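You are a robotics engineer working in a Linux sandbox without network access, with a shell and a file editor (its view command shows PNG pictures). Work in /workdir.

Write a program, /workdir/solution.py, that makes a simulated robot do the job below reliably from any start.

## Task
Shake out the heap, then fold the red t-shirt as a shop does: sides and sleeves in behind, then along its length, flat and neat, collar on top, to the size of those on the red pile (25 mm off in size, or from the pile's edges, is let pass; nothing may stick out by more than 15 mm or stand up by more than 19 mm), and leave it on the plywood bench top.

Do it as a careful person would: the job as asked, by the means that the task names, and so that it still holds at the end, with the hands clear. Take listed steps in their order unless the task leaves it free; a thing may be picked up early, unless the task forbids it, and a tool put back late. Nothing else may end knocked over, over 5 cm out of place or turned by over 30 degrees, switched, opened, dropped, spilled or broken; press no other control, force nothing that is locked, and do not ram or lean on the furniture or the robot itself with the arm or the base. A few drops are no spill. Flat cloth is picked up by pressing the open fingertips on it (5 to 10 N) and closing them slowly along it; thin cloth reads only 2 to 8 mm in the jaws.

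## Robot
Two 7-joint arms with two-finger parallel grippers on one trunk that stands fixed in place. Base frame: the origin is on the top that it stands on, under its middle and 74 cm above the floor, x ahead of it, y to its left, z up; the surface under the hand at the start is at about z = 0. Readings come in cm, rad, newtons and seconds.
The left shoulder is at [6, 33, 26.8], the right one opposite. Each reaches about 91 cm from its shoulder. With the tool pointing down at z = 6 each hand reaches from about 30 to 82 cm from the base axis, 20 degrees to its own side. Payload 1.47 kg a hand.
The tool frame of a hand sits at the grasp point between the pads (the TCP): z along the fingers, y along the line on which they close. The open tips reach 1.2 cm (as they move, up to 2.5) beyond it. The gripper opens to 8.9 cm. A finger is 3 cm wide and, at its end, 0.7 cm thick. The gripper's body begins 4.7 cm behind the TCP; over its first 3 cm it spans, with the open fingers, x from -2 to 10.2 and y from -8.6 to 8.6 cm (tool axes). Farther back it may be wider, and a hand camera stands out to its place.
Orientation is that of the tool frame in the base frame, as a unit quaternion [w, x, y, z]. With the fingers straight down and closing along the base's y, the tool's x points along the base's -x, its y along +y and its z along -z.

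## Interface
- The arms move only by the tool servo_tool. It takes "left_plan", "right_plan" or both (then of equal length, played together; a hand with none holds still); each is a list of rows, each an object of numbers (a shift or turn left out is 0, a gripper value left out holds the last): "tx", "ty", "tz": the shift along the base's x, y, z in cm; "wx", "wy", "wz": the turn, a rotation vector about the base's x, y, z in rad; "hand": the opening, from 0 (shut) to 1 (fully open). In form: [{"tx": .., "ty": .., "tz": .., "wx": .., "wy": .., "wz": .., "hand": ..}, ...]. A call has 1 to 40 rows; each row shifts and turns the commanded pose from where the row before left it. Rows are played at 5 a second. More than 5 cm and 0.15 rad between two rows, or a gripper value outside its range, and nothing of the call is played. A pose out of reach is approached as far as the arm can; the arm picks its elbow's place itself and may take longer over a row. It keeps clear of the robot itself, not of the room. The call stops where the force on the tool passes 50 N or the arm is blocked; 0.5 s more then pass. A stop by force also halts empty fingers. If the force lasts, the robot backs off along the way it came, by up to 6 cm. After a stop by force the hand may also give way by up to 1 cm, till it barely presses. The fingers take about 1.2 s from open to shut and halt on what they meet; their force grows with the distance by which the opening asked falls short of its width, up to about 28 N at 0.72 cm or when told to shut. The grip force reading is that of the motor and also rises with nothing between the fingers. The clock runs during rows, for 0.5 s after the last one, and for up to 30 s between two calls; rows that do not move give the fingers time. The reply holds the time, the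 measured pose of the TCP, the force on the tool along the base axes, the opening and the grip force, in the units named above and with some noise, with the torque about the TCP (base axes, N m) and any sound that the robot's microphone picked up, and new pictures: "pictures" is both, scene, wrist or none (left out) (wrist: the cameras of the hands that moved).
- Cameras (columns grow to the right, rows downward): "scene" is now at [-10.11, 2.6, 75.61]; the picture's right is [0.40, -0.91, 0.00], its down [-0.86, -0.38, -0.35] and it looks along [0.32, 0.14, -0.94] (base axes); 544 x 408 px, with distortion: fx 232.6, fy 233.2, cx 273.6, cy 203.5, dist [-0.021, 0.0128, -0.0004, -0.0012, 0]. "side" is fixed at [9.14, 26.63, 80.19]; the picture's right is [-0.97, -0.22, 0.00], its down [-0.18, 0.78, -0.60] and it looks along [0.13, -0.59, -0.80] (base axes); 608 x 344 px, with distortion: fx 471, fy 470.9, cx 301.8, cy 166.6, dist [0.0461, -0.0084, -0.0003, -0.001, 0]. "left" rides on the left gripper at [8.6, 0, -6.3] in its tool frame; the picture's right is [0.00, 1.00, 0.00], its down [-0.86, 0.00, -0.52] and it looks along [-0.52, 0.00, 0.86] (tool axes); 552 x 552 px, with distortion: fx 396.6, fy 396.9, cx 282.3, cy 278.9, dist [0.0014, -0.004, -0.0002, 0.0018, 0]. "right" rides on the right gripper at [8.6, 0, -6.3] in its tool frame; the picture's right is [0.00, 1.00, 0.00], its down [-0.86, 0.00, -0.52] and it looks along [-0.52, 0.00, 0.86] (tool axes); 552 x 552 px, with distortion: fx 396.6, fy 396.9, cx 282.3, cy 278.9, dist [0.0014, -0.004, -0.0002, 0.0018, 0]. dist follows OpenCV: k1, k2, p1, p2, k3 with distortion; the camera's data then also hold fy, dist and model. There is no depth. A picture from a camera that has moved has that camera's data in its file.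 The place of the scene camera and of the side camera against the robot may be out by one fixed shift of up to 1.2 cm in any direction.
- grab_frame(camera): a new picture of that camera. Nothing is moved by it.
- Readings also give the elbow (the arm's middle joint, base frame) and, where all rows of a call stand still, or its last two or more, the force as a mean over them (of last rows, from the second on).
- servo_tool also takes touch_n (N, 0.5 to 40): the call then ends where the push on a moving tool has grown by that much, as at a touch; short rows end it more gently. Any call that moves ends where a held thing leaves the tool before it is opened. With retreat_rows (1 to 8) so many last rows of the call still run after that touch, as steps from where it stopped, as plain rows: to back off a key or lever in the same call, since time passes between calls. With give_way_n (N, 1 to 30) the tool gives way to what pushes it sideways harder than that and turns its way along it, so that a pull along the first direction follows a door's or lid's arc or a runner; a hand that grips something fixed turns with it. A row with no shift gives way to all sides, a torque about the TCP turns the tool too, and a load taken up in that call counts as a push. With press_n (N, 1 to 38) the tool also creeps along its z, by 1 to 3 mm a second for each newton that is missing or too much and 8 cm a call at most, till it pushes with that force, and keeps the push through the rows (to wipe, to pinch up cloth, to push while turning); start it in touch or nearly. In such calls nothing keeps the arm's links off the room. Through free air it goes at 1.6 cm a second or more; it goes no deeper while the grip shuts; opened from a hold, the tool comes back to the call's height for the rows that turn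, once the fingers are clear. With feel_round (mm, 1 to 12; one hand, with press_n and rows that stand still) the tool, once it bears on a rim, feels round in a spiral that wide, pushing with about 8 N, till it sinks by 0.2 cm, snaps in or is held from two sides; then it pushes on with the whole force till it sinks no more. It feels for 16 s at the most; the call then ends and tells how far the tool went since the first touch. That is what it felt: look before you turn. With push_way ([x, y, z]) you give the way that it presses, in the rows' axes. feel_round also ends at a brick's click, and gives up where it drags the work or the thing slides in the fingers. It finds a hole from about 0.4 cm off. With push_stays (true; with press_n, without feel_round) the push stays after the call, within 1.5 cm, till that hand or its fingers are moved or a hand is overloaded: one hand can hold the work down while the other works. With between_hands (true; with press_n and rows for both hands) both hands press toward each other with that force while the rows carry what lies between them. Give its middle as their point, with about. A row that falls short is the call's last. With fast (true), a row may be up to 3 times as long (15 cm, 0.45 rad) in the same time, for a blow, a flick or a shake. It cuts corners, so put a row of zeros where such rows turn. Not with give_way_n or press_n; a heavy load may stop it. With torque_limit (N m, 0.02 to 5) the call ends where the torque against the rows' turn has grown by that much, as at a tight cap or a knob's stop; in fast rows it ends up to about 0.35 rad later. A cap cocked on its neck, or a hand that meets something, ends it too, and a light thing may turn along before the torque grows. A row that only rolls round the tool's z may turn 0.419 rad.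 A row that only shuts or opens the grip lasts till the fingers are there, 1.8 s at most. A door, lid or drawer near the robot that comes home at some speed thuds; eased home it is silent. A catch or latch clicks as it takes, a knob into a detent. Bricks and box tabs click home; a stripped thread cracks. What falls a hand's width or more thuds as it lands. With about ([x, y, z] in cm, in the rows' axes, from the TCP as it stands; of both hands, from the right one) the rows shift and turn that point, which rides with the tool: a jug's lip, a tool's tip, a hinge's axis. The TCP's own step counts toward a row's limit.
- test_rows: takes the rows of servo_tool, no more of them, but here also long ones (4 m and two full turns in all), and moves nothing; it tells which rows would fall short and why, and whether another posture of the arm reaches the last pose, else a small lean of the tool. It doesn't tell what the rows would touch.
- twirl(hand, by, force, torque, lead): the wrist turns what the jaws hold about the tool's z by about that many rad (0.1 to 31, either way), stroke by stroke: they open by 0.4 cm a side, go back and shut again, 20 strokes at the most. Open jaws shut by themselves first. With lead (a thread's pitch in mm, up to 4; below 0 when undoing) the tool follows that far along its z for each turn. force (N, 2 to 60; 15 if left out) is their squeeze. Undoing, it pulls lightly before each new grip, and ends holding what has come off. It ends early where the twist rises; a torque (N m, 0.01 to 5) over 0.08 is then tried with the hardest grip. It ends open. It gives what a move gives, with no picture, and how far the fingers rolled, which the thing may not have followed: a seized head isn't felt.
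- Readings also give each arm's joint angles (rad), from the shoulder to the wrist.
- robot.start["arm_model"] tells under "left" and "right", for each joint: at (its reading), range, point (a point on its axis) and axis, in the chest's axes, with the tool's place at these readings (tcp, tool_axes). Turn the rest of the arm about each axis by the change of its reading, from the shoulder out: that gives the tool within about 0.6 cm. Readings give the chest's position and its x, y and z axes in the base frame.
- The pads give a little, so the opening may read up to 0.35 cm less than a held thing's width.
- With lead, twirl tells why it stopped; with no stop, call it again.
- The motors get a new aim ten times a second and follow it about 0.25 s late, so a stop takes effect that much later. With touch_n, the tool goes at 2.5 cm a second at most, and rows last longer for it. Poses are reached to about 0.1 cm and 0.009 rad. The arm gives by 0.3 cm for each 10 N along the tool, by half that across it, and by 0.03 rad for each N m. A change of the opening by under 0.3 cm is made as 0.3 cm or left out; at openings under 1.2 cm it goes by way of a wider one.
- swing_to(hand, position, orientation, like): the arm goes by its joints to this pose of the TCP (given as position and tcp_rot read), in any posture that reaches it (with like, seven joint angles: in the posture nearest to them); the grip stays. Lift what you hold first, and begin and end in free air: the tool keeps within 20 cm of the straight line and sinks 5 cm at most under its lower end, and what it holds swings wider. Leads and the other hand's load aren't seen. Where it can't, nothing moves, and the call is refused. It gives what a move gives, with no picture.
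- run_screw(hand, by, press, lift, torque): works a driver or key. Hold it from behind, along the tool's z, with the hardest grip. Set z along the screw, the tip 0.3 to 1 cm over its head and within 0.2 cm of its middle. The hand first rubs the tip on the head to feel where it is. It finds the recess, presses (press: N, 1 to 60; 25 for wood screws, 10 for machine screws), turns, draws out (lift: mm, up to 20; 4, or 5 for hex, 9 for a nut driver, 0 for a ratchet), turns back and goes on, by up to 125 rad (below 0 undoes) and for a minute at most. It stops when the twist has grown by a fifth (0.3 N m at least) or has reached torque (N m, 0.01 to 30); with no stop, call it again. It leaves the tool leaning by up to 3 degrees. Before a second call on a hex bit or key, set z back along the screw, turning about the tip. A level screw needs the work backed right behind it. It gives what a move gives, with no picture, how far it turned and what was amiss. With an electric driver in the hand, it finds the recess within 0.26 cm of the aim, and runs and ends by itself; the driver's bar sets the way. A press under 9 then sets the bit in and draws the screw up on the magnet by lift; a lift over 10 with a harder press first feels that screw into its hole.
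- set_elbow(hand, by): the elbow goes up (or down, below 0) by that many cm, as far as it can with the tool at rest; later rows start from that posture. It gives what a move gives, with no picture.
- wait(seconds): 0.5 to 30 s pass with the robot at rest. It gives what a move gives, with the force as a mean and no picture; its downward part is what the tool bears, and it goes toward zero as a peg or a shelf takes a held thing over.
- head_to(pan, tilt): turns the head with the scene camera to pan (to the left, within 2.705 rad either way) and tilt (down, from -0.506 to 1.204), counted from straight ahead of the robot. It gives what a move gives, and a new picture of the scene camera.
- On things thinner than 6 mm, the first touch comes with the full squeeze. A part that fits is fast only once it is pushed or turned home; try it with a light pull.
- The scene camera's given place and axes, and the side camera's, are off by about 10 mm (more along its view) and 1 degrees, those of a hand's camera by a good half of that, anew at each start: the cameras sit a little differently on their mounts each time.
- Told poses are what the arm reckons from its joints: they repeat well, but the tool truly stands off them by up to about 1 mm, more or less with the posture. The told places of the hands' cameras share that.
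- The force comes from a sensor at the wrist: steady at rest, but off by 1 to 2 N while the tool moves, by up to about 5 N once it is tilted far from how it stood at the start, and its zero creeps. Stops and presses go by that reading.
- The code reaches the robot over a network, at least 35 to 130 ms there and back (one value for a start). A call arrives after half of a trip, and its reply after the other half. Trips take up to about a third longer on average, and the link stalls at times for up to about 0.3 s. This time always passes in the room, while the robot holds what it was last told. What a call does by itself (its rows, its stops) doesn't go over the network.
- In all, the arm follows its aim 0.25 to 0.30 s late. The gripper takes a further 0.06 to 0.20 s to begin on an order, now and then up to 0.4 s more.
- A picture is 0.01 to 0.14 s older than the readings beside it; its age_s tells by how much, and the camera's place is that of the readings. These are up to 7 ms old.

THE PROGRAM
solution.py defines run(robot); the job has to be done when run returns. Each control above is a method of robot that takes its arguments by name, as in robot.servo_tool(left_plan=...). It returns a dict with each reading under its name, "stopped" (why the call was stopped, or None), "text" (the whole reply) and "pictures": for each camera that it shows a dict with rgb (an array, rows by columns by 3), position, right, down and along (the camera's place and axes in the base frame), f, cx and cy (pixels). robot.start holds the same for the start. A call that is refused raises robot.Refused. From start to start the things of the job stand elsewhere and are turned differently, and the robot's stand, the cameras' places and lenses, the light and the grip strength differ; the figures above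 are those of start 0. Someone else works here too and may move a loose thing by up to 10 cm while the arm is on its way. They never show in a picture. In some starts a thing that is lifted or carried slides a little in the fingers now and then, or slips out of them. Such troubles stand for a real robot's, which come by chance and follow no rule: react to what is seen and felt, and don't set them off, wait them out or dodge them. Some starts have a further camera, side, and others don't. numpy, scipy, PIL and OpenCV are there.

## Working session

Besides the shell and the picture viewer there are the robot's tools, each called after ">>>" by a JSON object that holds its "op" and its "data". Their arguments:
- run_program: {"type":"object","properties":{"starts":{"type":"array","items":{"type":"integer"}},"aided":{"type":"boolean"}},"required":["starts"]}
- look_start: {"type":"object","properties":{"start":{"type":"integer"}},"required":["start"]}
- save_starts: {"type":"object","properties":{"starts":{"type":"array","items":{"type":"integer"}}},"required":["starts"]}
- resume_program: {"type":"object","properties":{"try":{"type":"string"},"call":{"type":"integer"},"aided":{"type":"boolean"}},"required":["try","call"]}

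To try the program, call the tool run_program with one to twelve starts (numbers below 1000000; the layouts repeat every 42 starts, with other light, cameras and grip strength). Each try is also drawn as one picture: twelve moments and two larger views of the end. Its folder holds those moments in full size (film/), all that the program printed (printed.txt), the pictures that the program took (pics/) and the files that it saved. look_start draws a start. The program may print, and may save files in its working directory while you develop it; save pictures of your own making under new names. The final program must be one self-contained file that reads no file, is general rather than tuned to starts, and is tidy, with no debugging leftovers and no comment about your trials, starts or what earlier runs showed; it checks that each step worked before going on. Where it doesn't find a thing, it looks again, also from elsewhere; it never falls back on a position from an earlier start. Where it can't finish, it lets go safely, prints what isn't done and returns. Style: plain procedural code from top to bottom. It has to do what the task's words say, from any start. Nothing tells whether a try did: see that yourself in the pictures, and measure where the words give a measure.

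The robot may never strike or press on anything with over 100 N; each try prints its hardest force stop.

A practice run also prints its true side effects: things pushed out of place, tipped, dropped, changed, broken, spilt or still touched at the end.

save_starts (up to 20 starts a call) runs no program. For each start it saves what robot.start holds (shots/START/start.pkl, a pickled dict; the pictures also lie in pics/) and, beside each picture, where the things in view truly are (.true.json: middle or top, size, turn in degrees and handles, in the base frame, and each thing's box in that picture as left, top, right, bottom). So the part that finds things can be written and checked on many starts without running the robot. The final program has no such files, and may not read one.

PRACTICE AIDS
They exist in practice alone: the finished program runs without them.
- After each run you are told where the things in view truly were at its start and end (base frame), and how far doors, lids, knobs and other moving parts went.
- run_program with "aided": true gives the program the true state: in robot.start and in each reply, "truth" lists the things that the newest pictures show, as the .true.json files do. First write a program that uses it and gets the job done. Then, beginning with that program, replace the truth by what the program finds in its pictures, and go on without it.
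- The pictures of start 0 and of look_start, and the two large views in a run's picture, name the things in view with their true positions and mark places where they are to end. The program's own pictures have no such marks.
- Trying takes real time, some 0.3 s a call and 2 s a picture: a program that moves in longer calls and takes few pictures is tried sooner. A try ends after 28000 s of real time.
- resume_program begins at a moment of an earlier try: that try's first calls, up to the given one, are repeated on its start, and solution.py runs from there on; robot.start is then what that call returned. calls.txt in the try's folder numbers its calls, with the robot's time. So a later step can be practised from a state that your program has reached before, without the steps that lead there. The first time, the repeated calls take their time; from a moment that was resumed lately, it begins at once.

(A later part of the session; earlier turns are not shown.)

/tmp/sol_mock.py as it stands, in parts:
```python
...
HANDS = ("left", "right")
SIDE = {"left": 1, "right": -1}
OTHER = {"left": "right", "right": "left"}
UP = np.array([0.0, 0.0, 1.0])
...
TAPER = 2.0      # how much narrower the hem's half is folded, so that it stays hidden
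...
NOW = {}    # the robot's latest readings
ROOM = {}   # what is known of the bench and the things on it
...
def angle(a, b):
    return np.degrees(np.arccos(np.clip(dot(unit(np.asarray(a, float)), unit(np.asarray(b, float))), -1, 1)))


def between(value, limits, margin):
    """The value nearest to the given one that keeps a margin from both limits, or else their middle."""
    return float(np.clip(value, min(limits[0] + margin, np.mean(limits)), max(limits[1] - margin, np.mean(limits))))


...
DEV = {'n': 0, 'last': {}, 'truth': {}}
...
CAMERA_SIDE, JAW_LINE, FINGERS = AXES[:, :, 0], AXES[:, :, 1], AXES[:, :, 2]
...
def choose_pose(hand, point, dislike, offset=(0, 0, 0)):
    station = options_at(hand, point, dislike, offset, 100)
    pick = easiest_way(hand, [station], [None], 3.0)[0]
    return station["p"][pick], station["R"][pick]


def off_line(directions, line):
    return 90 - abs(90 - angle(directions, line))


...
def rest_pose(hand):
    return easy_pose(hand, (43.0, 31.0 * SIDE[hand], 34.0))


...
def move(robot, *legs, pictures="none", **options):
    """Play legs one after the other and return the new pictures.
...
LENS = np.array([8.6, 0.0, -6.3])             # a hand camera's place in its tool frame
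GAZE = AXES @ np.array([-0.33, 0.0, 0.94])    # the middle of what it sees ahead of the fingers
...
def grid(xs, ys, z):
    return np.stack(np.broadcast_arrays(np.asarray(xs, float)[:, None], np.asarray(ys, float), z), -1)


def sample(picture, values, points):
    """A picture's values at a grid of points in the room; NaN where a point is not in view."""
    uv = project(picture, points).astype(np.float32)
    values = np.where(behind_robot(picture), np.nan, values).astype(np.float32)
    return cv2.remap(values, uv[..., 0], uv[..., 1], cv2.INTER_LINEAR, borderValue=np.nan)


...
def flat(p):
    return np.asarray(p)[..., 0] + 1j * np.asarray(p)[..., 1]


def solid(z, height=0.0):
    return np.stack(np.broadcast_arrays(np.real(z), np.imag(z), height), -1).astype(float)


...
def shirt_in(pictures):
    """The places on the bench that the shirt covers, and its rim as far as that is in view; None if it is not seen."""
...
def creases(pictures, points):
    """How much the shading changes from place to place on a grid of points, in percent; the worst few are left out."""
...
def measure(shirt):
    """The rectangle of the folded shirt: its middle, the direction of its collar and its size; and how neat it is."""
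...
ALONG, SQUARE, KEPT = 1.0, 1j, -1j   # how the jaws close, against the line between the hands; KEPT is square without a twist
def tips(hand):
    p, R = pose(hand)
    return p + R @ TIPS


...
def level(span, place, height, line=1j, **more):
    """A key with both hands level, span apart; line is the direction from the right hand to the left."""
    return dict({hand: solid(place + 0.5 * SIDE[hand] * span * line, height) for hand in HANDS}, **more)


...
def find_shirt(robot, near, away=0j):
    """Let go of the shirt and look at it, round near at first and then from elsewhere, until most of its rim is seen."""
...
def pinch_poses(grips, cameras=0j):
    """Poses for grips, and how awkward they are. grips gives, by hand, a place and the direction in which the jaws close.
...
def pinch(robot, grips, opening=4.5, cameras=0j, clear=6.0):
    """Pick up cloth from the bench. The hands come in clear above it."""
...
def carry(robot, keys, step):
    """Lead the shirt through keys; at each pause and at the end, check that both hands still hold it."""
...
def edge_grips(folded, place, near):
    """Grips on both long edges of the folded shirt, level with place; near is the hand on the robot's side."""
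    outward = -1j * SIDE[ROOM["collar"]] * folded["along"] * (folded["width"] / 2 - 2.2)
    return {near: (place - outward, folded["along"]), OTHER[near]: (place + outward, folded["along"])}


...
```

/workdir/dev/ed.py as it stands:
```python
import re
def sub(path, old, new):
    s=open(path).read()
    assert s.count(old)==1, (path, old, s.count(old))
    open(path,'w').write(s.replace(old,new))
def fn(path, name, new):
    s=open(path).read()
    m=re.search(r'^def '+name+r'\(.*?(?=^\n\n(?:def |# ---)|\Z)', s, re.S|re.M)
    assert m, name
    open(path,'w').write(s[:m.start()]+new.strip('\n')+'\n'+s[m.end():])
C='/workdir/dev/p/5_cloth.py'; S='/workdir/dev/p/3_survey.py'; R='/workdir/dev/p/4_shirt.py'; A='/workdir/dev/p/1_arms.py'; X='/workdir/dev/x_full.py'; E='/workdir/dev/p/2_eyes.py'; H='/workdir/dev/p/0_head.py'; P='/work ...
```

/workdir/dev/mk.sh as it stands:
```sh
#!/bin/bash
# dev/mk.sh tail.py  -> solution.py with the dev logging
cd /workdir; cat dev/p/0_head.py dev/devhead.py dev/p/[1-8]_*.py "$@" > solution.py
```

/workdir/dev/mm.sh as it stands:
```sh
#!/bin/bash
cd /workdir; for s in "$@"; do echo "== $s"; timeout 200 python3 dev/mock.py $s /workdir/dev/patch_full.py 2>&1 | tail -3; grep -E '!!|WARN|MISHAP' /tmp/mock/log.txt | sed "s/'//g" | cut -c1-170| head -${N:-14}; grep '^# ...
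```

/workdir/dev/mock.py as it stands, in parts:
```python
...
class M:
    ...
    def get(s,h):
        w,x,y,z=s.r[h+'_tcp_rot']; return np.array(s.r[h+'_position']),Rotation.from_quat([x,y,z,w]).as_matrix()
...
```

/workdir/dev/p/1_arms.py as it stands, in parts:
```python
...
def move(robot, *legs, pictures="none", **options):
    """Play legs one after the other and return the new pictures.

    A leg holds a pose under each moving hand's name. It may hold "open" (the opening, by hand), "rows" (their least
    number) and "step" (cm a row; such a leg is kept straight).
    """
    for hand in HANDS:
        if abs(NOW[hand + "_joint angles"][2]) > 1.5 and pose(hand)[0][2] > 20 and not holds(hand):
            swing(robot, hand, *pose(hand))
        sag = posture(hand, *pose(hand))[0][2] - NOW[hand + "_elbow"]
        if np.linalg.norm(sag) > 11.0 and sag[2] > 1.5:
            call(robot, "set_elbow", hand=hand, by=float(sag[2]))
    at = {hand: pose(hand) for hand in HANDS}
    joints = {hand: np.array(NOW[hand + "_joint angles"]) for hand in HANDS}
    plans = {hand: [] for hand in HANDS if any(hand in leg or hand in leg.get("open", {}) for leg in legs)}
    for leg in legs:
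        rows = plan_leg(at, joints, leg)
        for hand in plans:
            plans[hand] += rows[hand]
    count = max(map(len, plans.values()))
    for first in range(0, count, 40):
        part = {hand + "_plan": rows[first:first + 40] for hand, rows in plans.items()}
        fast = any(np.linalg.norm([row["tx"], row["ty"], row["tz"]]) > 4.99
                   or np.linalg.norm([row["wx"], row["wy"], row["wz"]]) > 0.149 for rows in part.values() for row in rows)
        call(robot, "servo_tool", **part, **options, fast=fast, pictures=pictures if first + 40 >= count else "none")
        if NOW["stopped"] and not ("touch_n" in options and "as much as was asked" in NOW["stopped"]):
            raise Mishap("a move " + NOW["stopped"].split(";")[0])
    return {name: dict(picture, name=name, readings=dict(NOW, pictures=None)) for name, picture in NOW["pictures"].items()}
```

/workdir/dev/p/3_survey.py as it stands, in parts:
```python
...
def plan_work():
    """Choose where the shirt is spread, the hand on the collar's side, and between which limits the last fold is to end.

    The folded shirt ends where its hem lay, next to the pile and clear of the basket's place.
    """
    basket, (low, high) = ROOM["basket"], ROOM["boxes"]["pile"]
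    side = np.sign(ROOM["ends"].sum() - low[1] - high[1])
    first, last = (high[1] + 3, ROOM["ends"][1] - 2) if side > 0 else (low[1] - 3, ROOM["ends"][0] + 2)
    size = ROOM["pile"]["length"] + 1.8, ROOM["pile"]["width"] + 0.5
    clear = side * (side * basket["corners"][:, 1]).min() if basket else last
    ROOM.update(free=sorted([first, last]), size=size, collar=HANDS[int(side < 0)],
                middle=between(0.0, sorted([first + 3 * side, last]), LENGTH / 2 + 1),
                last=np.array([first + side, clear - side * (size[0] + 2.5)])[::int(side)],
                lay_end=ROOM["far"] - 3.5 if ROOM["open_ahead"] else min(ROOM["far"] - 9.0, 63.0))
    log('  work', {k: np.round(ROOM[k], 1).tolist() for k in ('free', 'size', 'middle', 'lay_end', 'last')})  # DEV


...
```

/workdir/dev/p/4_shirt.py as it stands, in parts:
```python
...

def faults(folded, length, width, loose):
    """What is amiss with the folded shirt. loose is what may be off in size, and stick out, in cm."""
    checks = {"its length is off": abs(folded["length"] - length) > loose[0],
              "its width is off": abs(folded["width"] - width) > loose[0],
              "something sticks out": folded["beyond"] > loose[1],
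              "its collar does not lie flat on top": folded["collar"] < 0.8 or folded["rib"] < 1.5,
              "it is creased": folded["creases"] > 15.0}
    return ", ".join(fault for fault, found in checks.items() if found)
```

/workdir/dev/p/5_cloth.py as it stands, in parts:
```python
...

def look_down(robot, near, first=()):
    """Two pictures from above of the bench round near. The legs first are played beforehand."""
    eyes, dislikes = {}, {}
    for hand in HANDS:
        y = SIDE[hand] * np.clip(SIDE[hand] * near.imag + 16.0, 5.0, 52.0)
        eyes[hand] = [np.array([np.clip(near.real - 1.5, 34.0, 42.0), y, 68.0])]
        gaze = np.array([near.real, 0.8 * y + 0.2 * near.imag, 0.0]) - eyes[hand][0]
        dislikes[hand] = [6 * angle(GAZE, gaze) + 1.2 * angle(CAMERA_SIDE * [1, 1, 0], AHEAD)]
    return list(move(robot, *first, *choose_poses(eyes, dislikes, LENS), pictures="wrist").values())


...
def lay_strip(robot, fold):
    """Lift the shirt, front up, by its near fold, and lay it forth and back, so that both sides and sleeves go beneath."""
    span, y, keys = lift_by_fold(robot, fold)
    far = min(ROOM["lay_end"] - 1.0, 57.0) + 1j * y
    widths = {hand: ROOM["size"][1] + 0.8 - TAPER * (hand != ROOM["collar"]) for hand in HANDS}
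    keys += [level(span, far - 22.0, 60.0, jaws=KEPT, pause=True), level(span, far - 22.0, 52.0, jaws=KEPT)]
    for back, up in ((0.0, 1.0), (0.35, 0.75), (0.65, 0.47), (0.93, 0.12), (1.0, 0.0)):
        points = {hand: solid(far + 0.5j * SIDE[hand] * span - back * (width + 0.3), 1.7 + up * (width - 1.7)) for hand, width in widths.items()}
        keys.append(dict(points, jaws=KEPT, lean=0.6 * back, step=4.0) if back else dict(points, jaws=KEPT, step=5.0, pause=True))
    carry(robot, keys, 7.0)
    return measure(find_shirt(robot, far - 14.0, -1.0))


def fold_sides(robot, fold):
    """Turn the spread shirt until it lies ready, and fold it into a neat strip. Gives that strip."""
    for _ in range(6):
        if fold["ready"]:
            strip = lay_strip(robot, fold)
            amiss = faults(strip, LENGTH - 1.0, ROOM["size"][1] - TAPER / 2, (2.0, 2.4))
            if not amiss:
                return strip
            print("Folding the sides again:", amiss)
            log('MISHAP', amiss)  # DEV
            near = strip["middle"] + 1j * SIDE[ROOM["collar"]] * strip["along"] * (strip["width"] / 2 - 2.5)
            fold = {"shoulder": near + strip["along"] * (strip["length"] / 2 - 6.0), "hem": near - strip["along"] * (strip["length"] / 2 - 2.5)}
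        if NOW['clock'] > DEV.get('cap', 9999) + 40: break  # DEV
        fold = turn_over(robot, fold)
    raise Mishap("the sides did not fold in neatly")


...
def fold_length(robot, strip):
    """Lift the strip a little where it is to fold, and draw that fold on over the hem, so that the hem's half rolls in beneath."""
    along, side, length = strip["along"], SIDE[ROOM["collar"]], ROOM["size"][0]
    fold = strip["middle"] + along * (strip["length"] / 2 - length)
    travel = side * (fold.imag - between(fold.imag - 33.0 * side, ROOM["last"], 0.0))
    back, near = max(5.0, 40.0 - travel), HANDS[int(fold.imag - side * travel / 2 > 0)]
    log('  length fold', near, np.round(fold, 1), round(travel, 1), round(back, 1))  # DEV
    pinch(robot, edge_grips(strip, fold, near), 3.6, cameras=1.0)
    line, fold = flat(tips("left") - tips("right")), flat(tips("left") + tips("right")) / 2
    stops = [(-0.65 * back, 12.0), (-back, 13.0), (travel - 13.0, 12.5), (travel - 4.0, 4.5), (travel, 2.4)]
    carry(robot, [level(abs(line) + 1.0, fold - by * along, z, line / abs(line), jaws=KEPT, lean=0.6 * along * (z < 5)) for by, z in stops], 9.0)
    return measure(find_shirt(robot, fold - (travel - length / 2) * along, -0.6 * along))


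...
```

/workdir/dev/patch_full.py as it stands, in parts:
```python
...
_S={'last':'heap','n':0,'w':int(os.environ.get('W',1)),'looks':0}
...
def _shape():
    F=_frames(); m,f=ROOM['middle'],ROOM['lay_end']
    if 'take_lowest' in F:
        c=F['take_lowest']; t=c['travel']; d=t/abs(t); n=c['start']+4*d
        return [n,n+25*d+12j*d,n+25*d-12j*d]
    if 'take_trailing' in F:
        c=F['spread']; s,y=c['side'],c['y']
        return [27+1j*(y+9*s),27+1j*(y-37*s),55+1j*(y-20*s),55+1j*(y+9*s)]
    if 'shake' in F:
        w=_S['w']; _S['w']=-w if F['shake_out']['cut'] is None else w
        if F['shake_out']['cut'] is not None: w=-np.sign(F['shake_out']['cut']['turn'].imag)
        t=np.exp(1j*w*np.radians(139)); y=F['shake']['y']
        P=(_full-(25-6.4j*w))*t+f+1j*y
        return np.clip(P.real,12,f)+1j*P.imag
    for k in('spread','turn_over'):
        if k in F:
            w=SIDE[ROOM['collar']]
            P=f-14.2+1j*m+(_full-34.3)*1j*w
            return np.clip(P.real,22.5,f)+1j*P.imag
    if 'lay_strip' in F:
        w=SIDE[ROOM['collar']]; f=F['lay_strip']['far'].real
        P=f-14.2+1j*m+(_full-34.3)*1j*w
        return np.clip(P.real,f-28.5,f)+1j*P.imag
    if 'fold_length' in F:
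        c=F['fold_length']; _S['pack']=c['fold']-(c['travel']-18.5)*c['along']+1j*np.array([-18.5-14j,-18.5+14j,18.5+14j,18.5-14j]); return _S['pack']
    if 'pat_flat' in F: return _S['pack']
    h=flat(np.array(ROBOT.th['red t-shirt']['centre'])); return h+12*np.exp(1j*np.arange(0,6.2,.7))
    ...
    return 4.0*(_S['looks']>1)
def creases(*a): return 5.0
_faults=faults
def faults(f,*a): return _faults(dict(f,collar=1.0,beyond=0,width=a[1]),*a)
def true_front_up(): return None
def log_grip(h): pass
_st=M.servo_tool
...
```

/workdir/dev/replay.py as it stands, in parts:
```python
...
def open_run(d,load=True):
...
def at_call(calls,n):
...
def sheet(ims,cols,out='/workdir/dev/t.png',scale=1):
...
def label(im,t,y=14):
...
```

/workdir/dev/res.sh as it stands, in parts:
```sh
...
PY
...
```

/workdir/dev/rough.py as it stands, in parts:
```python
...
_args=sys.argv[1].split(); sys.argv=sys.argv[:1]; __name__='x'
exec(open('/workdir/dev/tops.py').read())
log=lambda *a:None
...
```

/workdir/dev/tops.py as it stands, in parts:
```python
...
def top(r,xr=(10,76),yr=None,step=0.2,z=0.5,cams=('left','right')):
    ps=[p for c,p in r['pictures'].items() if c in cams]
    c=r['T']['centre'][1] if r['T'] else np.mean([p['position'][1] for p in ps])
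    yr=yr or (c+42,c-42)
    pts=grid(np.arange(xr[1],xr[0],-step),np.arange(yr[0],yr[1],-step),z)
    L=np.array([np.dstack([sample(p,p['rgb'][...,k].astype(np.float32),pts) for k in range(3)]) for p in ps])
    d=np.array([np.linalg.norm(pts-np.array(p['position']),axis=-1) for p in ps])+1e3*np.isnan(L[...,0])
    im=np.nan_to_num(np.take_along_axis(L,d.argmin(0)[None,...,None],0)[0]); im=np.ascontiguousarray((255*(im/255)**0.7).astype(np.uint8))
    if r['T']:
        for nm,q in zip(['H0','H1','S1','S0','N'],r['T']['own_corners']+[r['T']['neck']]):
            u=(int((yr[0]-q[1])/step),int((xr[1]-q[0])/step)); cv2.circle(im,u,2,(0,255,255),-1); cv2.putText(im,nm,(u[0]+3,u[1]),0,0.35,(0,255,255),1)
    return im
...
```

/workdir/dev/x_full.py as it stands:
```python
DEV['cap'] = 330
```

View /workdir/runs/021_start2/film.png

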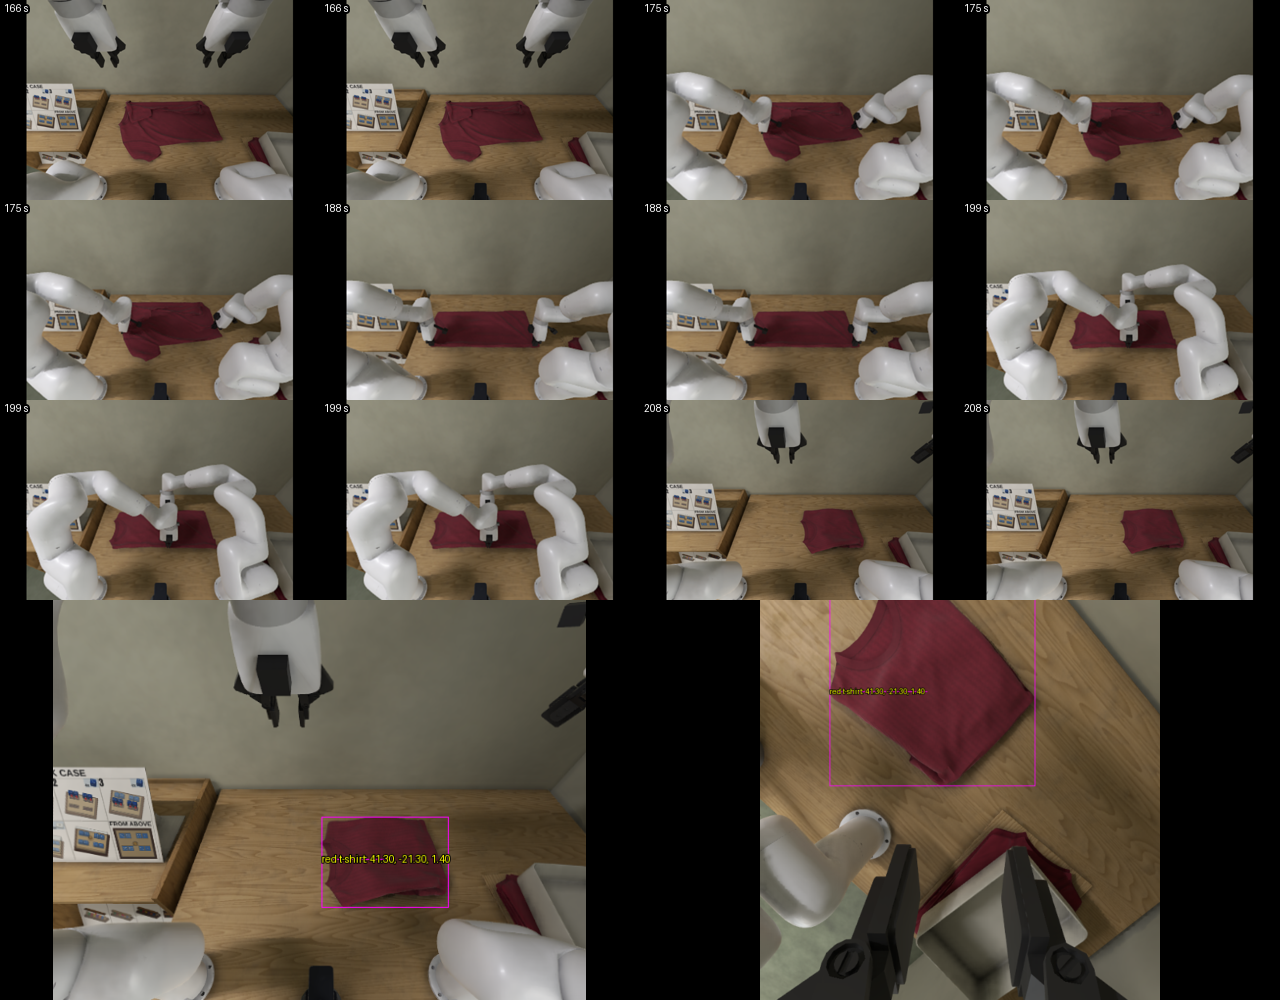

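```bash
cd /workdir; export OPENBLAS_NUM_THREADS=1; python3 - <<'E'
exec(open('dev/ed.py').read())
sub(R,'''def faults(folded, length, width, loose):''','''def relief(pictures, folded):
    """Places on the folded shirt and its height there: that at which pictures taken a little apart agree on the knit."""
    half = folded["length"] / 2, folded["width"] / 2
    own = flat(grid(*[np.arange(-size - 7.0, size + 7.0, 0.1) for size in half], 0))
    places, heights, agreement = folded["middle"] + folded["along"] * own, np.arange(-1.0, 7.0, 0.15), []
    shades = [np.log(picture["rgb"].astype(np.float32) @ np.float32([0.7, 0.2, 0.1]) + 4) for picture in pictures]
    knits = [np.clip(cv2.GaussianBlur(shade, (0, 0), 0.7) - cv2.GaussianBlur(shade, (0, 0), 3.5), -0.03, 0.03) for shade in shades]
    for height in heights:
        layers = np.nan_to_num([sample(picture, knit, solid(places, height)) for picture, knit in zip(pictures, knits)])
        shared, each = (cv2.GaussianBlur(power, (0, 0), 8.0)[::5, ::5] for power in (layers.sum(0) ** 2, (layers ** 2).sum(0)))
        agreement.append(shared / (each + 1e-9))
    found = cv2.medianBlur(heights[np.argmax(agreement, 0)].astype(np.float32), 5)
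    outside = np.maximum(abs(own.real) - half[0], abs(own.imag) - half[1])[::5, ::5]
    DEV['relief'] = found - np.median(found[outside > 3.0]), outside, np.max(agreement, 0)  # DEV
    return places[::5, ::5][outside < -1.8], found[outside < -1.8] - np.median(found[outside > 3.0])


def faults(folded, length, width, loose):''')
fn(C,'pat_flat','''def feel_out(robot, hand, folded):
    """The relief of the folded shirt, from four pictures by one hand's camera."""
    eye = solid(folded["middle"], 47.0)
    p, R = choose_pose(hand, eye, 6 * angle(GAZE, -UP) + 1.2 * off_line(JAW_LINE, solid(folded["along"])), LENS)
    move(robot, {hand: (p - [2.0, 6.0, 0.0], R), OTHER[hand]: rest_pose(OTHER[hand]), "open": {hand: 0.0}})
    shifts = np.array([[-2.0, -6.0, 0], [3.0, -3.0, 0], [-3.0, 3.0, 0], [2.0, 6.0, 0]])
    return relief([move(robot, {hand: (p + shift, R)}, {}, pictures="wrist")[hand] for shift in shifts], folded)


def pat_flat(robot, folded):
    """Pat the folded shirt down wherever it stands highest, and measure it again."""
    hand = HANDS[int(folded["middle"].imag < 0)]
    for rounds_left in (3, 2, 1, 0):
        places, heights = feel_out(robot, hand, folded)
        usual, top = np.percentile(heights, [50, 99])
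        log('  relief', np.percentile(heights, [10, 25, 50, 75, 90, 99, 100]))  # DEV
        if top < min(usual + 1.3, 3.4) or not rounds_left:
            break
        bumps, legs = [], []
        while len(bumps) < 8 and heights.max() > min(usual + 0.8, 3.0):
            bumps.append(places[heights.argmax()])
            heights = heights * (abs(places - bumps[-1]) > 4.0)
        log('  pats', np.round(bumps))  # DEV
        for bump in sorted(bumps, key=lambda bump: np.angle((bump - folded["middle"]) / -folded["along"])):
            p, R = pinch_poses({hand: (bump, folded["along"])})[0][hand]
            legs += [{hand: (p + 5.5 * UP, R), "open": {hand: 2.5}}, {hand: (p - 0.2 * UP, R), "step": 3.0}, {}, {hand: (p + 5.5 * UP, R), "step": 6.0}]
        move(robot, *legs)
    return dict(measure(find_shirt(robot, folded["middle"])), bump=top - usual)
''')
E
cat > dev/relief.py <<'E'
"""python3 dev/relief.py RUN_startS ... : height maps of each feel_out"""
import sys
_args=sys.argv[1:]; sys.argv=sys.argv[:1]; __name__='x'
exec(open('/workdir/dev/tops.py').read())
log=lambda *a:None
ims=[]
for d in _args:
    calls=open_run(d); ns=[r['n'] for r in calls if 'feel_out' in r['tag'] and r['pictures']]
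    K=int(os.environ.get('K',4))
    for i in range(0,len(ns),K):
        m=[r['n'] for r in calls[:ns[i]] if 'look_down' in r['tag'] and r['pictures']][-1]
        at_call(calls,m); f=measure(shirt_in([p for c,p in calls[m]['pictures'].items() if c in HANDS]))
        if i==0 or os.environ.get('ALL'): ims.append(cv2.resize(label(top(calls[m],xr=(f['middle'].real-22,f['middle'].real+22),yr=(f['middle'].imag+26,f['middle'].imag-26),step=0.1),d),(416,352)))
        ps=[p for n in ns[i:i+K] for c,p in calls[n]['pictures'].items() if c in HANDS]
        pl,h=relief(ps,f); H,o,Q=DEV['relief']; T=calls[ns[i+K-1]]['T']
        print(d,ns[i],'true',T and T['top_z'],'pct',np.percentile(h,[10,25,50,75,90,99,100]).round(1),'Q',np.median(Q[o<-2]).round(2))
        im=cv2.applyColorMap(np.clip(H/5*255,0,255).astype(np.uint8),cv2.COLORMAP_TURBO)[...,::-1].copy(); im[abs(o+1.8)<.25]=255
        im=im.swapaxes(0,1)[:,::-1] if f['along'].imag>0 else im.swapaxes(0,1)[::-1]
        ims.append(label(cv2.resize(np.ascontiguousarray(im),(416,352),interpolation=0),f'#{ns[i]}'))
sheet(ims,int(os.environ.get('COLS',5)))
E
cat > /tmp/body.py <<'E'
ROOM['size'] = ROOM['pile']['length'] + 1.8, ROOM['pile']['width'] + 0.5
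strip = measure(find_shirt(robot, 42+0j))
def fold_length(robot, strip, back, h):
    along, side, length = strip["along"], SIDE[ROOM["collar"]], ROOM["size"][0]
    fold = strip["middle"] + along * (strip["length"] / 2 - length)
    travel = side * (fold.imag - between(fold.imag - 33.0 * side, ROOM["last"], 0.0))
    near = HANDS[int(fold.imag - side * travel / 2 > 0)]
    pinch(robot, edge_grips(strip, fold, near), 3.6, cameras=1.0)
    line, fold = flat(tips("left") - tips("right")), flat(tips("left") + tips("right")) / 2
    stops = [(-0.65 * back, 11.0), (-back, 12.0), (0, 13), (travel - h - 4, h), (travel - h, h), (travel - 4.0, 4.5), (travel, 2.4)]
    carry(robot, [level(abs(line) + 1.0, fold - by * along, z, line / abs(line), jaws=KEPT, lean=0.6 * along * (z < 5)) for by, z in stops], 9.0)
    return measure(find_shirt(robot, fold - (travel - length / 2) * along, -0.6 * along))
folded = pat_flat(robot, fold_length(robot, strip, 12.0, 19.0))
log('FAULTS', faults(folded, *ROOM['size'], (2.2, 1.6)))
E
dev/res.sh 025_start2 8 "$(cat /tmp/body.py)"
```

```text
(no output)
```

>>> {"op": "resume_program", "data": {"try": "025_start2", "call": 62, "aided": true}}

```text
start 2: the program ran to its end; ended at 305 s after 33 calls; force stops 0; side effects: shirt basket was pushed out of place; picture: runs/027_start2/film.png
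truly, at the start (base frame, cm): plywood bench top top [34.0, -27.0, 0.0], turned -90.0 degrees; red t-shirt middle [19.4, -11.6, 4.6], its own corners (two of the hem, then the upper outer ends) [[29.2, -15.9, 0.2], [26.0, -14.0, 0.2], [29.0, -7.7, 3.0], [28.9, -9.0, 0.4]], the middle of its top edge [13.5, -9.5, 7.9], 12% lying open; washing basket middle [33.4, 15.3, 4.3], turned 176.0 degrees; folded red t-shirt middle [16.5, -68.6, 3.7], turned -83.0 degrees; folded red t-shirt middle [18.0, -67.3, 1.7], turned -86.0 degrees; shirt board middle [17.2, -68.1, 0.4], turned -84.0 degrees
truly, at the end (base frame, cm): plywood bench top top [34.0, -27.0, 0.0], turned -90.0 degrees; red t-shirt middle [41.4, -21.9, 1.2], its own corners (two of the hem, then the upper outer ends) [[35.5, -23.9, 0.2], [45.8, -23.8, 0.1], [38.4, -14.4, 0.1], [44.4, -13.1, 0.6]], the middle of its top edge [40.0, -2.5, 0.2], 31% lying open
```

```bash
cd /workdir; export OPENBLAS_NUM_THREADS=1; grep -E "measured|relief|pats|FAULT|WARN|MISHAP" runs/027_start2/log.txt | cut -c1-200; python3 dev/relief.py 027_start2
```

```text
  measured {'middle': (40.9-0.8j), 'along': (-0.02+1j), 'length': 67.6, 'width': 28.3, 'beyond': 1.4, 'collar': 0.99, 'rib': 2.700000047683716, 'creases': 8.0} taper 1.8 neck (32.1+1.2j) spreads [[-1.
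  measured {'middle': (41.2-20.8j), 'along': (-0.03+1j), 'length': 37.6, 'width': 29.8, 'beyond': 1.0, 'collar': 0.99, 'rib': 2.9000000953674316, 'creases': 6.699999809265137} taper 2.7 neck (17.1+0.6
  relief [1.  1.5 2.5 3.3 3.9 4.2 4.2]
  pats [51.-27.j 41.-21.j 30.-20.j 30.-24.j 52.-22.j 48.-21.j 45.-18.j 34.-20.j]
  relief [0.8 1.4 2.4 2.9 3.2 3.8 4.2]
  pats [30.-20.j 36.-21.j 32.-34.j 40.-21.j 34.-31.j 31.-24.j 50.-20.j 53.-34.j]
  relief [0.9 1.4 2.4 3.  3.2 3.8 3.9]
  pats [30.-21.j 34.-21.j 30.-17.j 39.-20.j 31.-35.j 48.-25.j 51.-21.j 48.-33.j]
  relief [0.8 1.2 2.2 2.7 3.  3.5 3.8]
  measured {'middle': (41.4-20.5j), 'along': (-0.03+1j), 'length': 38.1, 'width': 30.0, 'beyond': 0.6, 'collar': 1.0, 'rib': 2.799999952316284, 'creases': 9.300000190734863} taper 3.2 neck (17.3+0.7j)
FAULTS 
027_start2 8 true 4.4 pct [1.  1.5 2.5 3.3 3.9 4.2 4.2] Q 2.7
027_start2 15 true 3.7 pct [0.8 1.4 2.4 2.9 3.2 3.8 4.2] Q 2.67
027_start2 22 true 3.5 pct [0.9 1.4 2.4 3.  3.2 3.8 3.9] Q 2.85
027_start2 29 true 3.5 pct [0.8 1.2 2.2 2.7 3.  3.5 3.8] Q 2.75
```

View /workdir/dev/t.png

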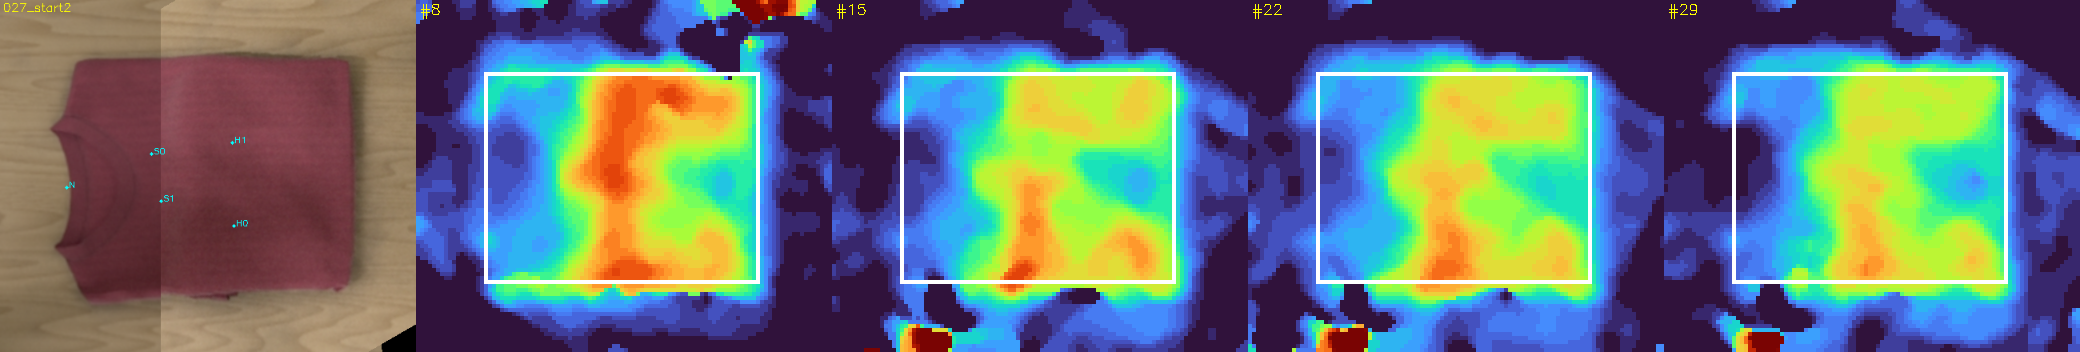

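```bash
cd /workdir; grep "^    T" runs/027_start2/log.txt | tail -1 | cut -c60-260; awk '/^==/{s=$2} /!!/{ if ($0 ~ /\([1-9]/) print s, $0} /MISHAP|Error|Not done|Traceback/{print s,$0}' /tmp/mock_all.txt | cut -c1-120; tail -1 /tmp/mock_all.txt; grep -E "carry_basket.*short" /tmp/mock_all.txt | wc -l; SOL=/tmp/sol_mock.py W=-1 N=1 dev/mm.sh 9; grep -A3 -E "basket choices|carry_basket.*tidy" /tmp/mock/log.txt | grep -vE "^    l|^--|^    [TB]" | cut -c1-170 | tail -22; grep -E "work|bench|basket \{" /tmp/mock/log.txt | cut -c1-250
```

```text
, 0.1], [44.4, -13.1, 0.6]] neck [40.0, -2.5, 0.2] open 0.31 top 3.5 box [[26.1, -5.0, 1.1], [27.3, -36.9, 1.8], [55.6, -37.1, 2.0], [55.6, -2.8, 0.3]] 
5   !! {arms: (1.3, 4)} of 18
9   !! {right short: (16.5, 21)} of 24
9   !! {right short: (10.6, 0)} of 5
9   !! {right short: (14.1, 5)} of 6
23   !! {arms: (1.6, 4)} of 15
25 Not done: the t-shirt is not folded as asked; the right arm has no room
25 MISHAP the right arm has no room
25 MISHAP the right arm has no room
25 MISHAP the right arm has no room
28   !! {right short: (10.5, 20)} of 26
28   !! {right short: (2.2, 0)} of 5
28   !! {right short: (2.2, 0)} of 6
34   !! {right short: (10.1, 21)} of 25
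34   !! {right short: (1.7, 0)} of 5
34   !! {right short: (1.6, 0)} of 6
37 Not done: the t-shirt is not folded as asked; the right arm has no room
37 MISHAP the right arm has no room
37 MISHAP the right arm has no room
37 MISHAP the right arm has no room
37 MISHAP the right arm has no room
37   !! {left short: (10.7, 8)} of 9
#86 [   12 cpu 11.6] 219.6 2rows tidy_up   
11
== 9
The t-shirt is folded.
  !! {arms: (0.1, 23)} of 40
#85 [   12 cpu 13.7] 219.5 2rows tidy_up   
#74 [   11 cpu 13.3] 196.0 3rows carry_basket<move_basket<tidy_up   
    r [20.29, -75.14, 18.41] F [0.0, 0.0, 0.0] w 5.0/0 q [0.3, -0.3, -1.4, 2.2, -0.4, 1.0, -0.9] el [-1, -40, 55] off 9 tilt 0
#75 [   11 cpu 13.3] 199.2 13rows carry_basket<move_basket<tidy_up   
    r [20.29, -75.14, 12.43] F [0.0, 0.0, 0.0] w 5.0/0 q [0.5, -0.3, -1.7, 2.3, -0.4, 0.9, -0.9] el [0, -43, 54] off 9 tilt 0
#76 [   11 cpu 13.3] 200.0 1rows carry_basket<move_basket<tidy_up   
    r [20.29, -75.14, 12.43] F [0.0, 0.0, 0.0] w 0.4/25 q [0.5, -0.3, -1.7, 2.3, -0.4, 0.9, -0.9] el [0, -43, 54] off 9 tilt 0
  !! {'right short': (16.5, 21)} of 24
#77 [   12 cpu 13.5] 205.4 24rows carry_basket<move_basket<tidy_up  WARN {'r short': 21.4} 
    r [47.61, 15.11, 9.2] F [0.0, 0.0, 0.0] w 0.4/25 q [3.0, -1.3, -1.7, 1.4, -1.2, 1.5, 1.4] el [35, -31, 35] off 23 tilt 0
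#78 [   12 cpu 13.5] 206.9 set_elbow carry_basket<move_basket<tidy_up   
    r [47.61, 15.11, 9.2] F [0.0, 0.0, 0.0] w 0.4/25 q [3.0, -1.3, -1.7, 1.4, -1.3, 1.5, 1.5] el [35, -31, 34] off 23 tilt 0
  !! {'right short': (10.6, 0)} of 5
#79 [   12 cpu 13.5] 208.5 10rows carry_basket<move_basket<tidy_up  WARN {'r short': 12.2} 
    r [47.61, 15.11, 6.7] F [0.0, 0.0, 0.0] w 0.4/25 q [3.0, -1.4, -1.6, 1.4, -1.4, 1.6, 1.5] el [35, -31, 31] off 25 tilt 0
  set down at [47.8 26.   0. ]
#80 [   12 cpu 13.6] 210.0 set_elbow carry_basket<move_basket<tidy_up   
    r [47.61, 15.11, 6.7] F [0.0, 0.0, 0.0] w 0.4/25 q [3.0, -1.4, -1.7, 1.4, -1.3, 1.5, 1.5] el [35, -31, 33] off 24 tilt 0
  !! {'right short': (14.1, 5)} of 6
#81 [   12 cpu 13.6] 211.8 6rows carry_basket<move_basket<tidy_up  WARN {'r short': 15.9} 
    r [47.61, 15.11, 22.69] F [0.0, 0.0, 0.0] w 5.0/0 q [3.0, -1.2, -1.5, 1.2, -1.2, 1.7, 1.4] el [33, -31, 39] off 21 tilt 0
#82 [   12 cpu 13.6] 215.3 swing_to swing<look_closely<look_closely   
    r [47.61, 15.11, 22.69] F [0.0, 0.0, 0.0] w 5.0/0 q [0.9, 0.6, 0.0, 1.2, 0.0, 1.3, 0.9] el [20, -17, 48] off 0 tilt 0
  bench 73.0 [-96.  42.] False heap [ 18.6 -10.4   4.6] 2 pile [ 20.5 -64.2   0. ] 4 basket [47.8 26.   0. ]
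  basket {'middle': [47.8, 26.0, 0.0], 'axis': [1.0, -0.02, 0.0], 'length': 30.0, 'width': 23.0, 'top': 8.5} 
  work {'free': [-44.0, 40.0], 'size': [39.0, 29.1], 'middle': 0.0, 'lay_end': 63.0, 'last': [-43.0, -27.3]}
```

```bash
cd /workdir; export OPENBLAS_NUM_THREADS=1; python3 - <<'E'
exec(open('dev/ed.py').read())
sub(A,'abs(NOW[hand + "_joint angles"][2]) > 1.5','abs(NOW[hand + "_joint angles"][2]) > 1.1')
sub(C,'''    back, near = max(5.0, 40.0 - travel), HANDS''','''    back, near = max(5.0, 45.0 - travel), HANDS''')
sub(C,'''    stops = [(-0.65 * back, 12.0), (-back, 13.0), (travel - 13.0, 12.5), (travel - 4.0, 4.5), (travel, 2.4)]''','''    stops = [(-0.65 * back, 11.0), (-back, 12.0), (travel - 33.0, 13.0), (travel - 23.0, 19.0), (travel - 19.0, 19.0), (travel - 4.0, 4.5), (travel, 2.4)]''')
sub(C,'top < min(usual + 1.3, 3.4)','top < min(usual + 1.4, 3.6)')
sub(C,'feel_out(robot, hand, folded):','look_at_relief(robot, hand, folded):')
sub(C,'= feel_out(','= look_at_relief(')
sub('dev/relief.py',"'feel_out' in r['tag']","('feel_out' in r['tag'] or 'relief' in r['tag'])")
sub(S,'ROOM["pile"]["length"] + 1.8, ROOM["pile"]["width"] + 0.5','ROOM["pile"]["length"] + 1.6, ROOM["pile"]["width"] + 0.2')
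sub(P,"def creases(*a): return 5.0","""def creases(*a): return 5.0
def relief(pictures,f):
    _S['pat']=_S.get('pat',0)+1
    own=flat(grid(np.arange(-16.5,16.6,.5),np.arange(-12.4,12.5,.5),0)).ravel()
    return f['middle']+f['along']*own, 1+(own.real<4)*(2+0.08*abs(own.imag))*(_S['pat']<2)""")
E
dev/mk.sh dev/x_full.py; W=-1 N=1 dev/mm.sh 25;  grep -B9 -m1 MISHAP /tmp/mock/log.txt | cut -c1-190; grep -E "work|bench|basket \{" /tmp/mock/log.txt | cut -c1-250; grep -h "  pile {" runs/017_*/log.txt | sed 's/.*length/length/' | tr '\n' ' '
```

```text
== 25
The t-shirt is folded.
  !! {arms: (0.3, 21)} of 24
#97 [   12 cpu 12.7] 223.9 5rows tidy_up   
  bench 60.0 [-67.  71.] True heap [ 36.6 -15.5   4.1] 2 pile [36. 36.  0.] 4 basket [ 30.7 -53.6   0. ]
  basket {'middle': [30.7, -53.6, 0.0], 'axis': [1.0, -0.07, 0.0], 'length': 30.0, 'width': 23.0, 'top': 8.5} 
  work {'free': [-65.0, 17.7], 'size': [38.8, 28.8], 'middle': -20.6, 'lay_end': 56.5, 'last': [0.2, 16.7]}
length': 35.5, 'width': 28.4, 'top': 4.2}  length': 35.6, 'width': 28.2, 'top': 2.6}  length': 35.0, 'width': 27.8, 'top': 3.8}  length': 35.7, 'width': 28.3, 'top': 3.4}  length': 35.7, 'width': 28.1, 'top': 3.0}  length': 35.2, 'width': 28.0, 'top': 3.8}  length': 35.6, 'width': 28.4, 'top': 2.6}  length': 35.0, 'width': 28.0, 'top': 3.0}  length': 35.1, 'width': 27.9, 'top': 4.2}  length': 35.8, 'width': 28.5, 'top': 3.0}  length': 36.1, 'width': 28.7, 'top': 3.0}  length': 35.2, 'width': 27.8, 'top': 4.2}  
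```

```bash
cd /workdir; export OPENBLAS_NUM_THREADS=1; python3 - <<'E'
exec(open('dev/ed.py').read())
sub(S,'ROOM["pile"]["length"] + 1.6, ROOM["pile"]["width"] + 0.2','ROOM["pile"]["length"] + 1.7, ROOM["pile"]["width"] + 0.4')
sub(C,'SIDE[ROOM["collar"]], ROOM["size"][0]\n','SIDE[ROOM["collar"]], ROOM["size"][0] - 0.8\n')
sub(C,'ROOM["size"][1] + 0.8 - TAPER','ROOM["size"][1] + 0.1 - TAPER')
sub(C,'ROOM["size"][1] - TAPER / 2, (2.0, 2.4))','ROOM["size"][1] - 0.8, (2.0, 2.4))') if 0 else None
E
dev/mk.sh dev/x_full.py; W=-1 N=30 dev/mm.sh 9 28 34 37 19 5 23 16 11 > /tmp/m1.txt; awk '/^==/{s=$2} /!!/{ if ($0 ~ /\(([1-9]|0\.[5-9])/) print s, $0} /MISHAP|Error|Not done|Traceback/{print s,$0} /WARN/{ if ($0 ~ /: ([4-9]|[1-9][0-9])\./) print s,$0}' /tmp/m1.txt | cut -c1-150
```

```text
34 #27 [    3 cpu 2.8] 59.4 35rows look_at<take_trailing<take_lowest  WARN {r short: 4.5} 
34 #59 [    8 cpu 8.7] 149.0 13rows carry<turn_over<fold_sides  WARN {r short: 5.2} 
37   !! {right backwall: (1.4, 7)} of 14
37 #68 [   10 cpu 10.1] 168.3 14rows carry<fold_length<fold_shirt  WARN {r walls: 1.6, r pole/3: 6.5, r basket/12: 1.9} 
19 #89 [   11 cpu 11.3] 222.0 20rows carry_basket<move_basket<tidy_up  WARN {l short: 4.9} 
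23   !! {arms: (0.6, 6)} of 10
23   !! {right backwall: (1.8, 6)} of 7
16   !! {right backwall: (0.9, 5)} of 6
```

```bash
cd /workdir; export OPENBLAS_NUM_THREADS=1; W=-1 N=0 dev/mm.sh 37 >/dev/null; grep -E "work" /tmp/mock/log.txt; grep -A16 "length fold" /tmp/mock/log.txt | cut -c1-170; W=-1 N=0 dev/mm.sh 23 >/dev/null; grep -A3 '!!' /tmp/mock/log.txt | cut -c1-170; grep "length fold" /tmp/mock/log.txt
```

```text
  work {'free': [-65.0, 17.7], 'size': [38.9, 29.0], 'middle': -20.6, 'lay_end': 56.5, 'last': [5.3, 16.7]}
  length fold right (41.2-16.5j) 33.0 12.0
#65 [   10 cpu 9.9] 161.6 12rows pinch<fold_length<fold_shirt   
    l [53.32, -16.47, 3.08] F [0.0, 0.0, 0.0] w 3.6/0 q [0.7, 1.0, 0.1, 1.1, -0.1, 1.0, 0.9] el [26, 14, 38] off 1 tilt 0
    r [28.43, -16.43, 3.34] F [0.0, 0.0, 0.0] w 3.6/0 q [-0.9, -0.7, 1.5, 2.7, 1.0, 1.0, -0.2] el [-1, -16, 50] off 19 tilt 13
#66 [   10 cpu 10.0] 163.1 set_elbow pinch<fold_length<fold_shirt   
    r [28.43, -16.43, 3.34] F [0.0, 0.0, 0.0] w 3.6/0 q [-0.4, -0.1, 1.0, 2.8, 0.4, 0.7, 0.3] el [7, -29, 56] off 3 tilt 13
#67 [   10 cpu 10.0] 164.9 6rows pinch<fold_length<fold_shirt   
    l [53.32, -16.47, 3.08] F [0.0, 0.0, 0.0] w 0.4/25 q [0.7, 1.0, 0.1, 1.1, -0.1, 1.0, 0.9] el [26, 14, 38] off 1 tilt 0
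    r [28.43, -16.43, 3.34] F [0.0, 0.0, 0.0] w 0.4/25 q [-0.4, -0.1, 1.0, 2.8, 0.4, 0.7, 0.3] el [7, -29, 56] off 3 tilt 13
  !! {'right backwall': (1.4, 7)} of 14
#68 [   10 cpu 10.2] 168.3 14rows carry<fold_length<fold_shirt  WARN {'r walls': 1.6, 'r pole/3': 6.5, 'r basket/12': 1.9} 
      yawed [-1, 1] fingers [[-0.2, 0.0], [0.0, -0.0]] jaws [-90, -90]
    l [54.36, 16.54, 4.75] F [0.0, 0.0, 0.0] w 0.4/25 q [0.3, 0.5, 0.0, 1.8, 0.1, 1.0, 0.3] el [25, 28, 49] off 1 tilt 13
    r [27.4, 16.57, 4.81] F [0.0, 0.0, 0.0] w 0.4/25 q [-1.1, -0.8, 2.1, 1.9, 0.8, 0.9, 0.6] el [0, -11, 46] off 15 tilt 0
#69 [   10 cpu 10.3] 169.8 set_elbow look_down<find_shirt<fold_length   
    r [27.4, 16.57, 4.81] F [0.0, 0.0, 0.0] w 0.4/25 q [-1.9, -0.5, 3.0, 2.0, 0.1, 0.7, 1.1] el [12, -16, 50] off 2 tilt 0
#70 [   10 cpu 10.4] 173.0 13rows look_down<find_shirt<fold_length  WARN {'r basket/12': 3.0} 
  !! {'arms': (0.6, 6)} of 10
#44 [    5 cpu 5.6] 109.7 10rows pinch<take_trailing<spread  WARN {'l clash': 3.1, 'r clash': 3.1} 
    l [29.35, -41.02, 3.49] F [0.0, 0.0, 0.0] w 4.5/0 q [1.2, 1.2, 0.3, 0.9, -0.8, 0.9, 1.2] el [15, 5, 33] off 3 tilt 26
#45 [    5 cpu 5.6] 111.5 6rows pinch<take_trailing<spread   
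--
  !! {'right backwall': (0.4, 6)} of 7
#69 [    9 cpu 9.0] 173.6 7rows look_at_relief<pat_flat<fold_shirt   
    l [43.03, 31.01, 33.99] F [0.0, 0.0, 0.0] w 3.5/0 q [0.6, -0.4, -0.5, 2.1, -0.2, 1.4, 0.2] el [1, 39, 55] off 6 tilt 0
    r [34.86, -23.52, 38.16] F [0.0, 0.0, 0.0] w 0.4/25 q [0.2, -0.8, 0.2, 2.3, -0.1, 1.4, 0.9] el [-11, -35, 51] off 7 tilt 20
  !! {'right backwall': (0.4, 6)} of 7
#70 [    9 cpu 9.0] 175.6 7rows look_at_relief<pat_flat<fold_shirt   
#71 [    9 cpu 9.1] 177.6 7rows look_at_relief<pat_flat<fold_shirt   
    r [39.88, -20.52, 38.16] F [0.0, 0.0, 0.0] w 0.4/25 q [0.2, -0.6, 0.3, 2.2, -0.1, 1.3, 0.9] el [-6, -33, 54] off 6 tilt 20
--
  !! {'right backwall': (1.8, 6)} of 7
#76 [    9 cpu 9.5] 193.0 7rows look_at_relief<pat_flat<fold_shirt  WARN {'r walls': 2.1} 
    r [34.87, -23.52, 38.17] F [0.0, 0.0, 0.0] w 0.4/25 q [-0.1, -0.8, 0.4, 2.3, 0.0, 1.4, 0.7] el [-12, -29, 50] off 13 tilt 20
#77 [    9 cpu 9.6] 194.5 set_elbow look_at_relief<pat_flat<fold_shirt   
  length fold left (41.2-35.1j) 33.0 12.0
```

```bash
cd /workdir; export OPENBLAS_NUM_THREADS=1; python3 - <<'E'
exec(open('dev/ed.py').read())
fn(C,'look_at_relief','''def look_at_relief(robot, hand, folded):
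    """The relief of the folded shirt, from four pictures by one hand's camera."""
    p, R = choose_pose(hand, solid(folded["middle"], 48.0), 6 * angle(GAZE, -UP) + 1.2 * off_line(JAW_LINE, solid(folded["along"])), LENS)
    shifts = solid([-6j, 5 - 3j, 3j, 5 + 6j])
    move(robot, {hand: (p + shifts[0], R), OTHER[hand]: rest_pose(OTHER[hand]), "open": {hand: 0.0}})
    return relief([move(robot, {hand: (p + shift, R)}, {}, pictures="wrist")[hand] for shift in shifts], folded)
''')
E
echo "DEV['cap'] = 340" > dev/x_full.py; dev/mk.sh dev/x_full.py; W=-1 N=8 dev/mm.sh 23 | cut -c1-150
```

```text
== 23
The t-shirt is folded.
  !! {arms: (0.6, 6)} of 10
#44 [    6 cpu 6.1] 109.7 10rows pinch<take_trailing<spread  WARN {l clash: 3.1, r clash: 3.1} 
#68 [    9 cpu 9.7] 171.6 13rows look_down<find_shirt<fold_length  WARN {l basket/12: 2.1} 
#92 [   11 cpu 11.1] 218.9 6rows carry_basket<move_basket<tidy_up  WARN {r short: 4.4} 
#96 [   11 cpu 11.2] 226.8 5rows tidy_up   
```

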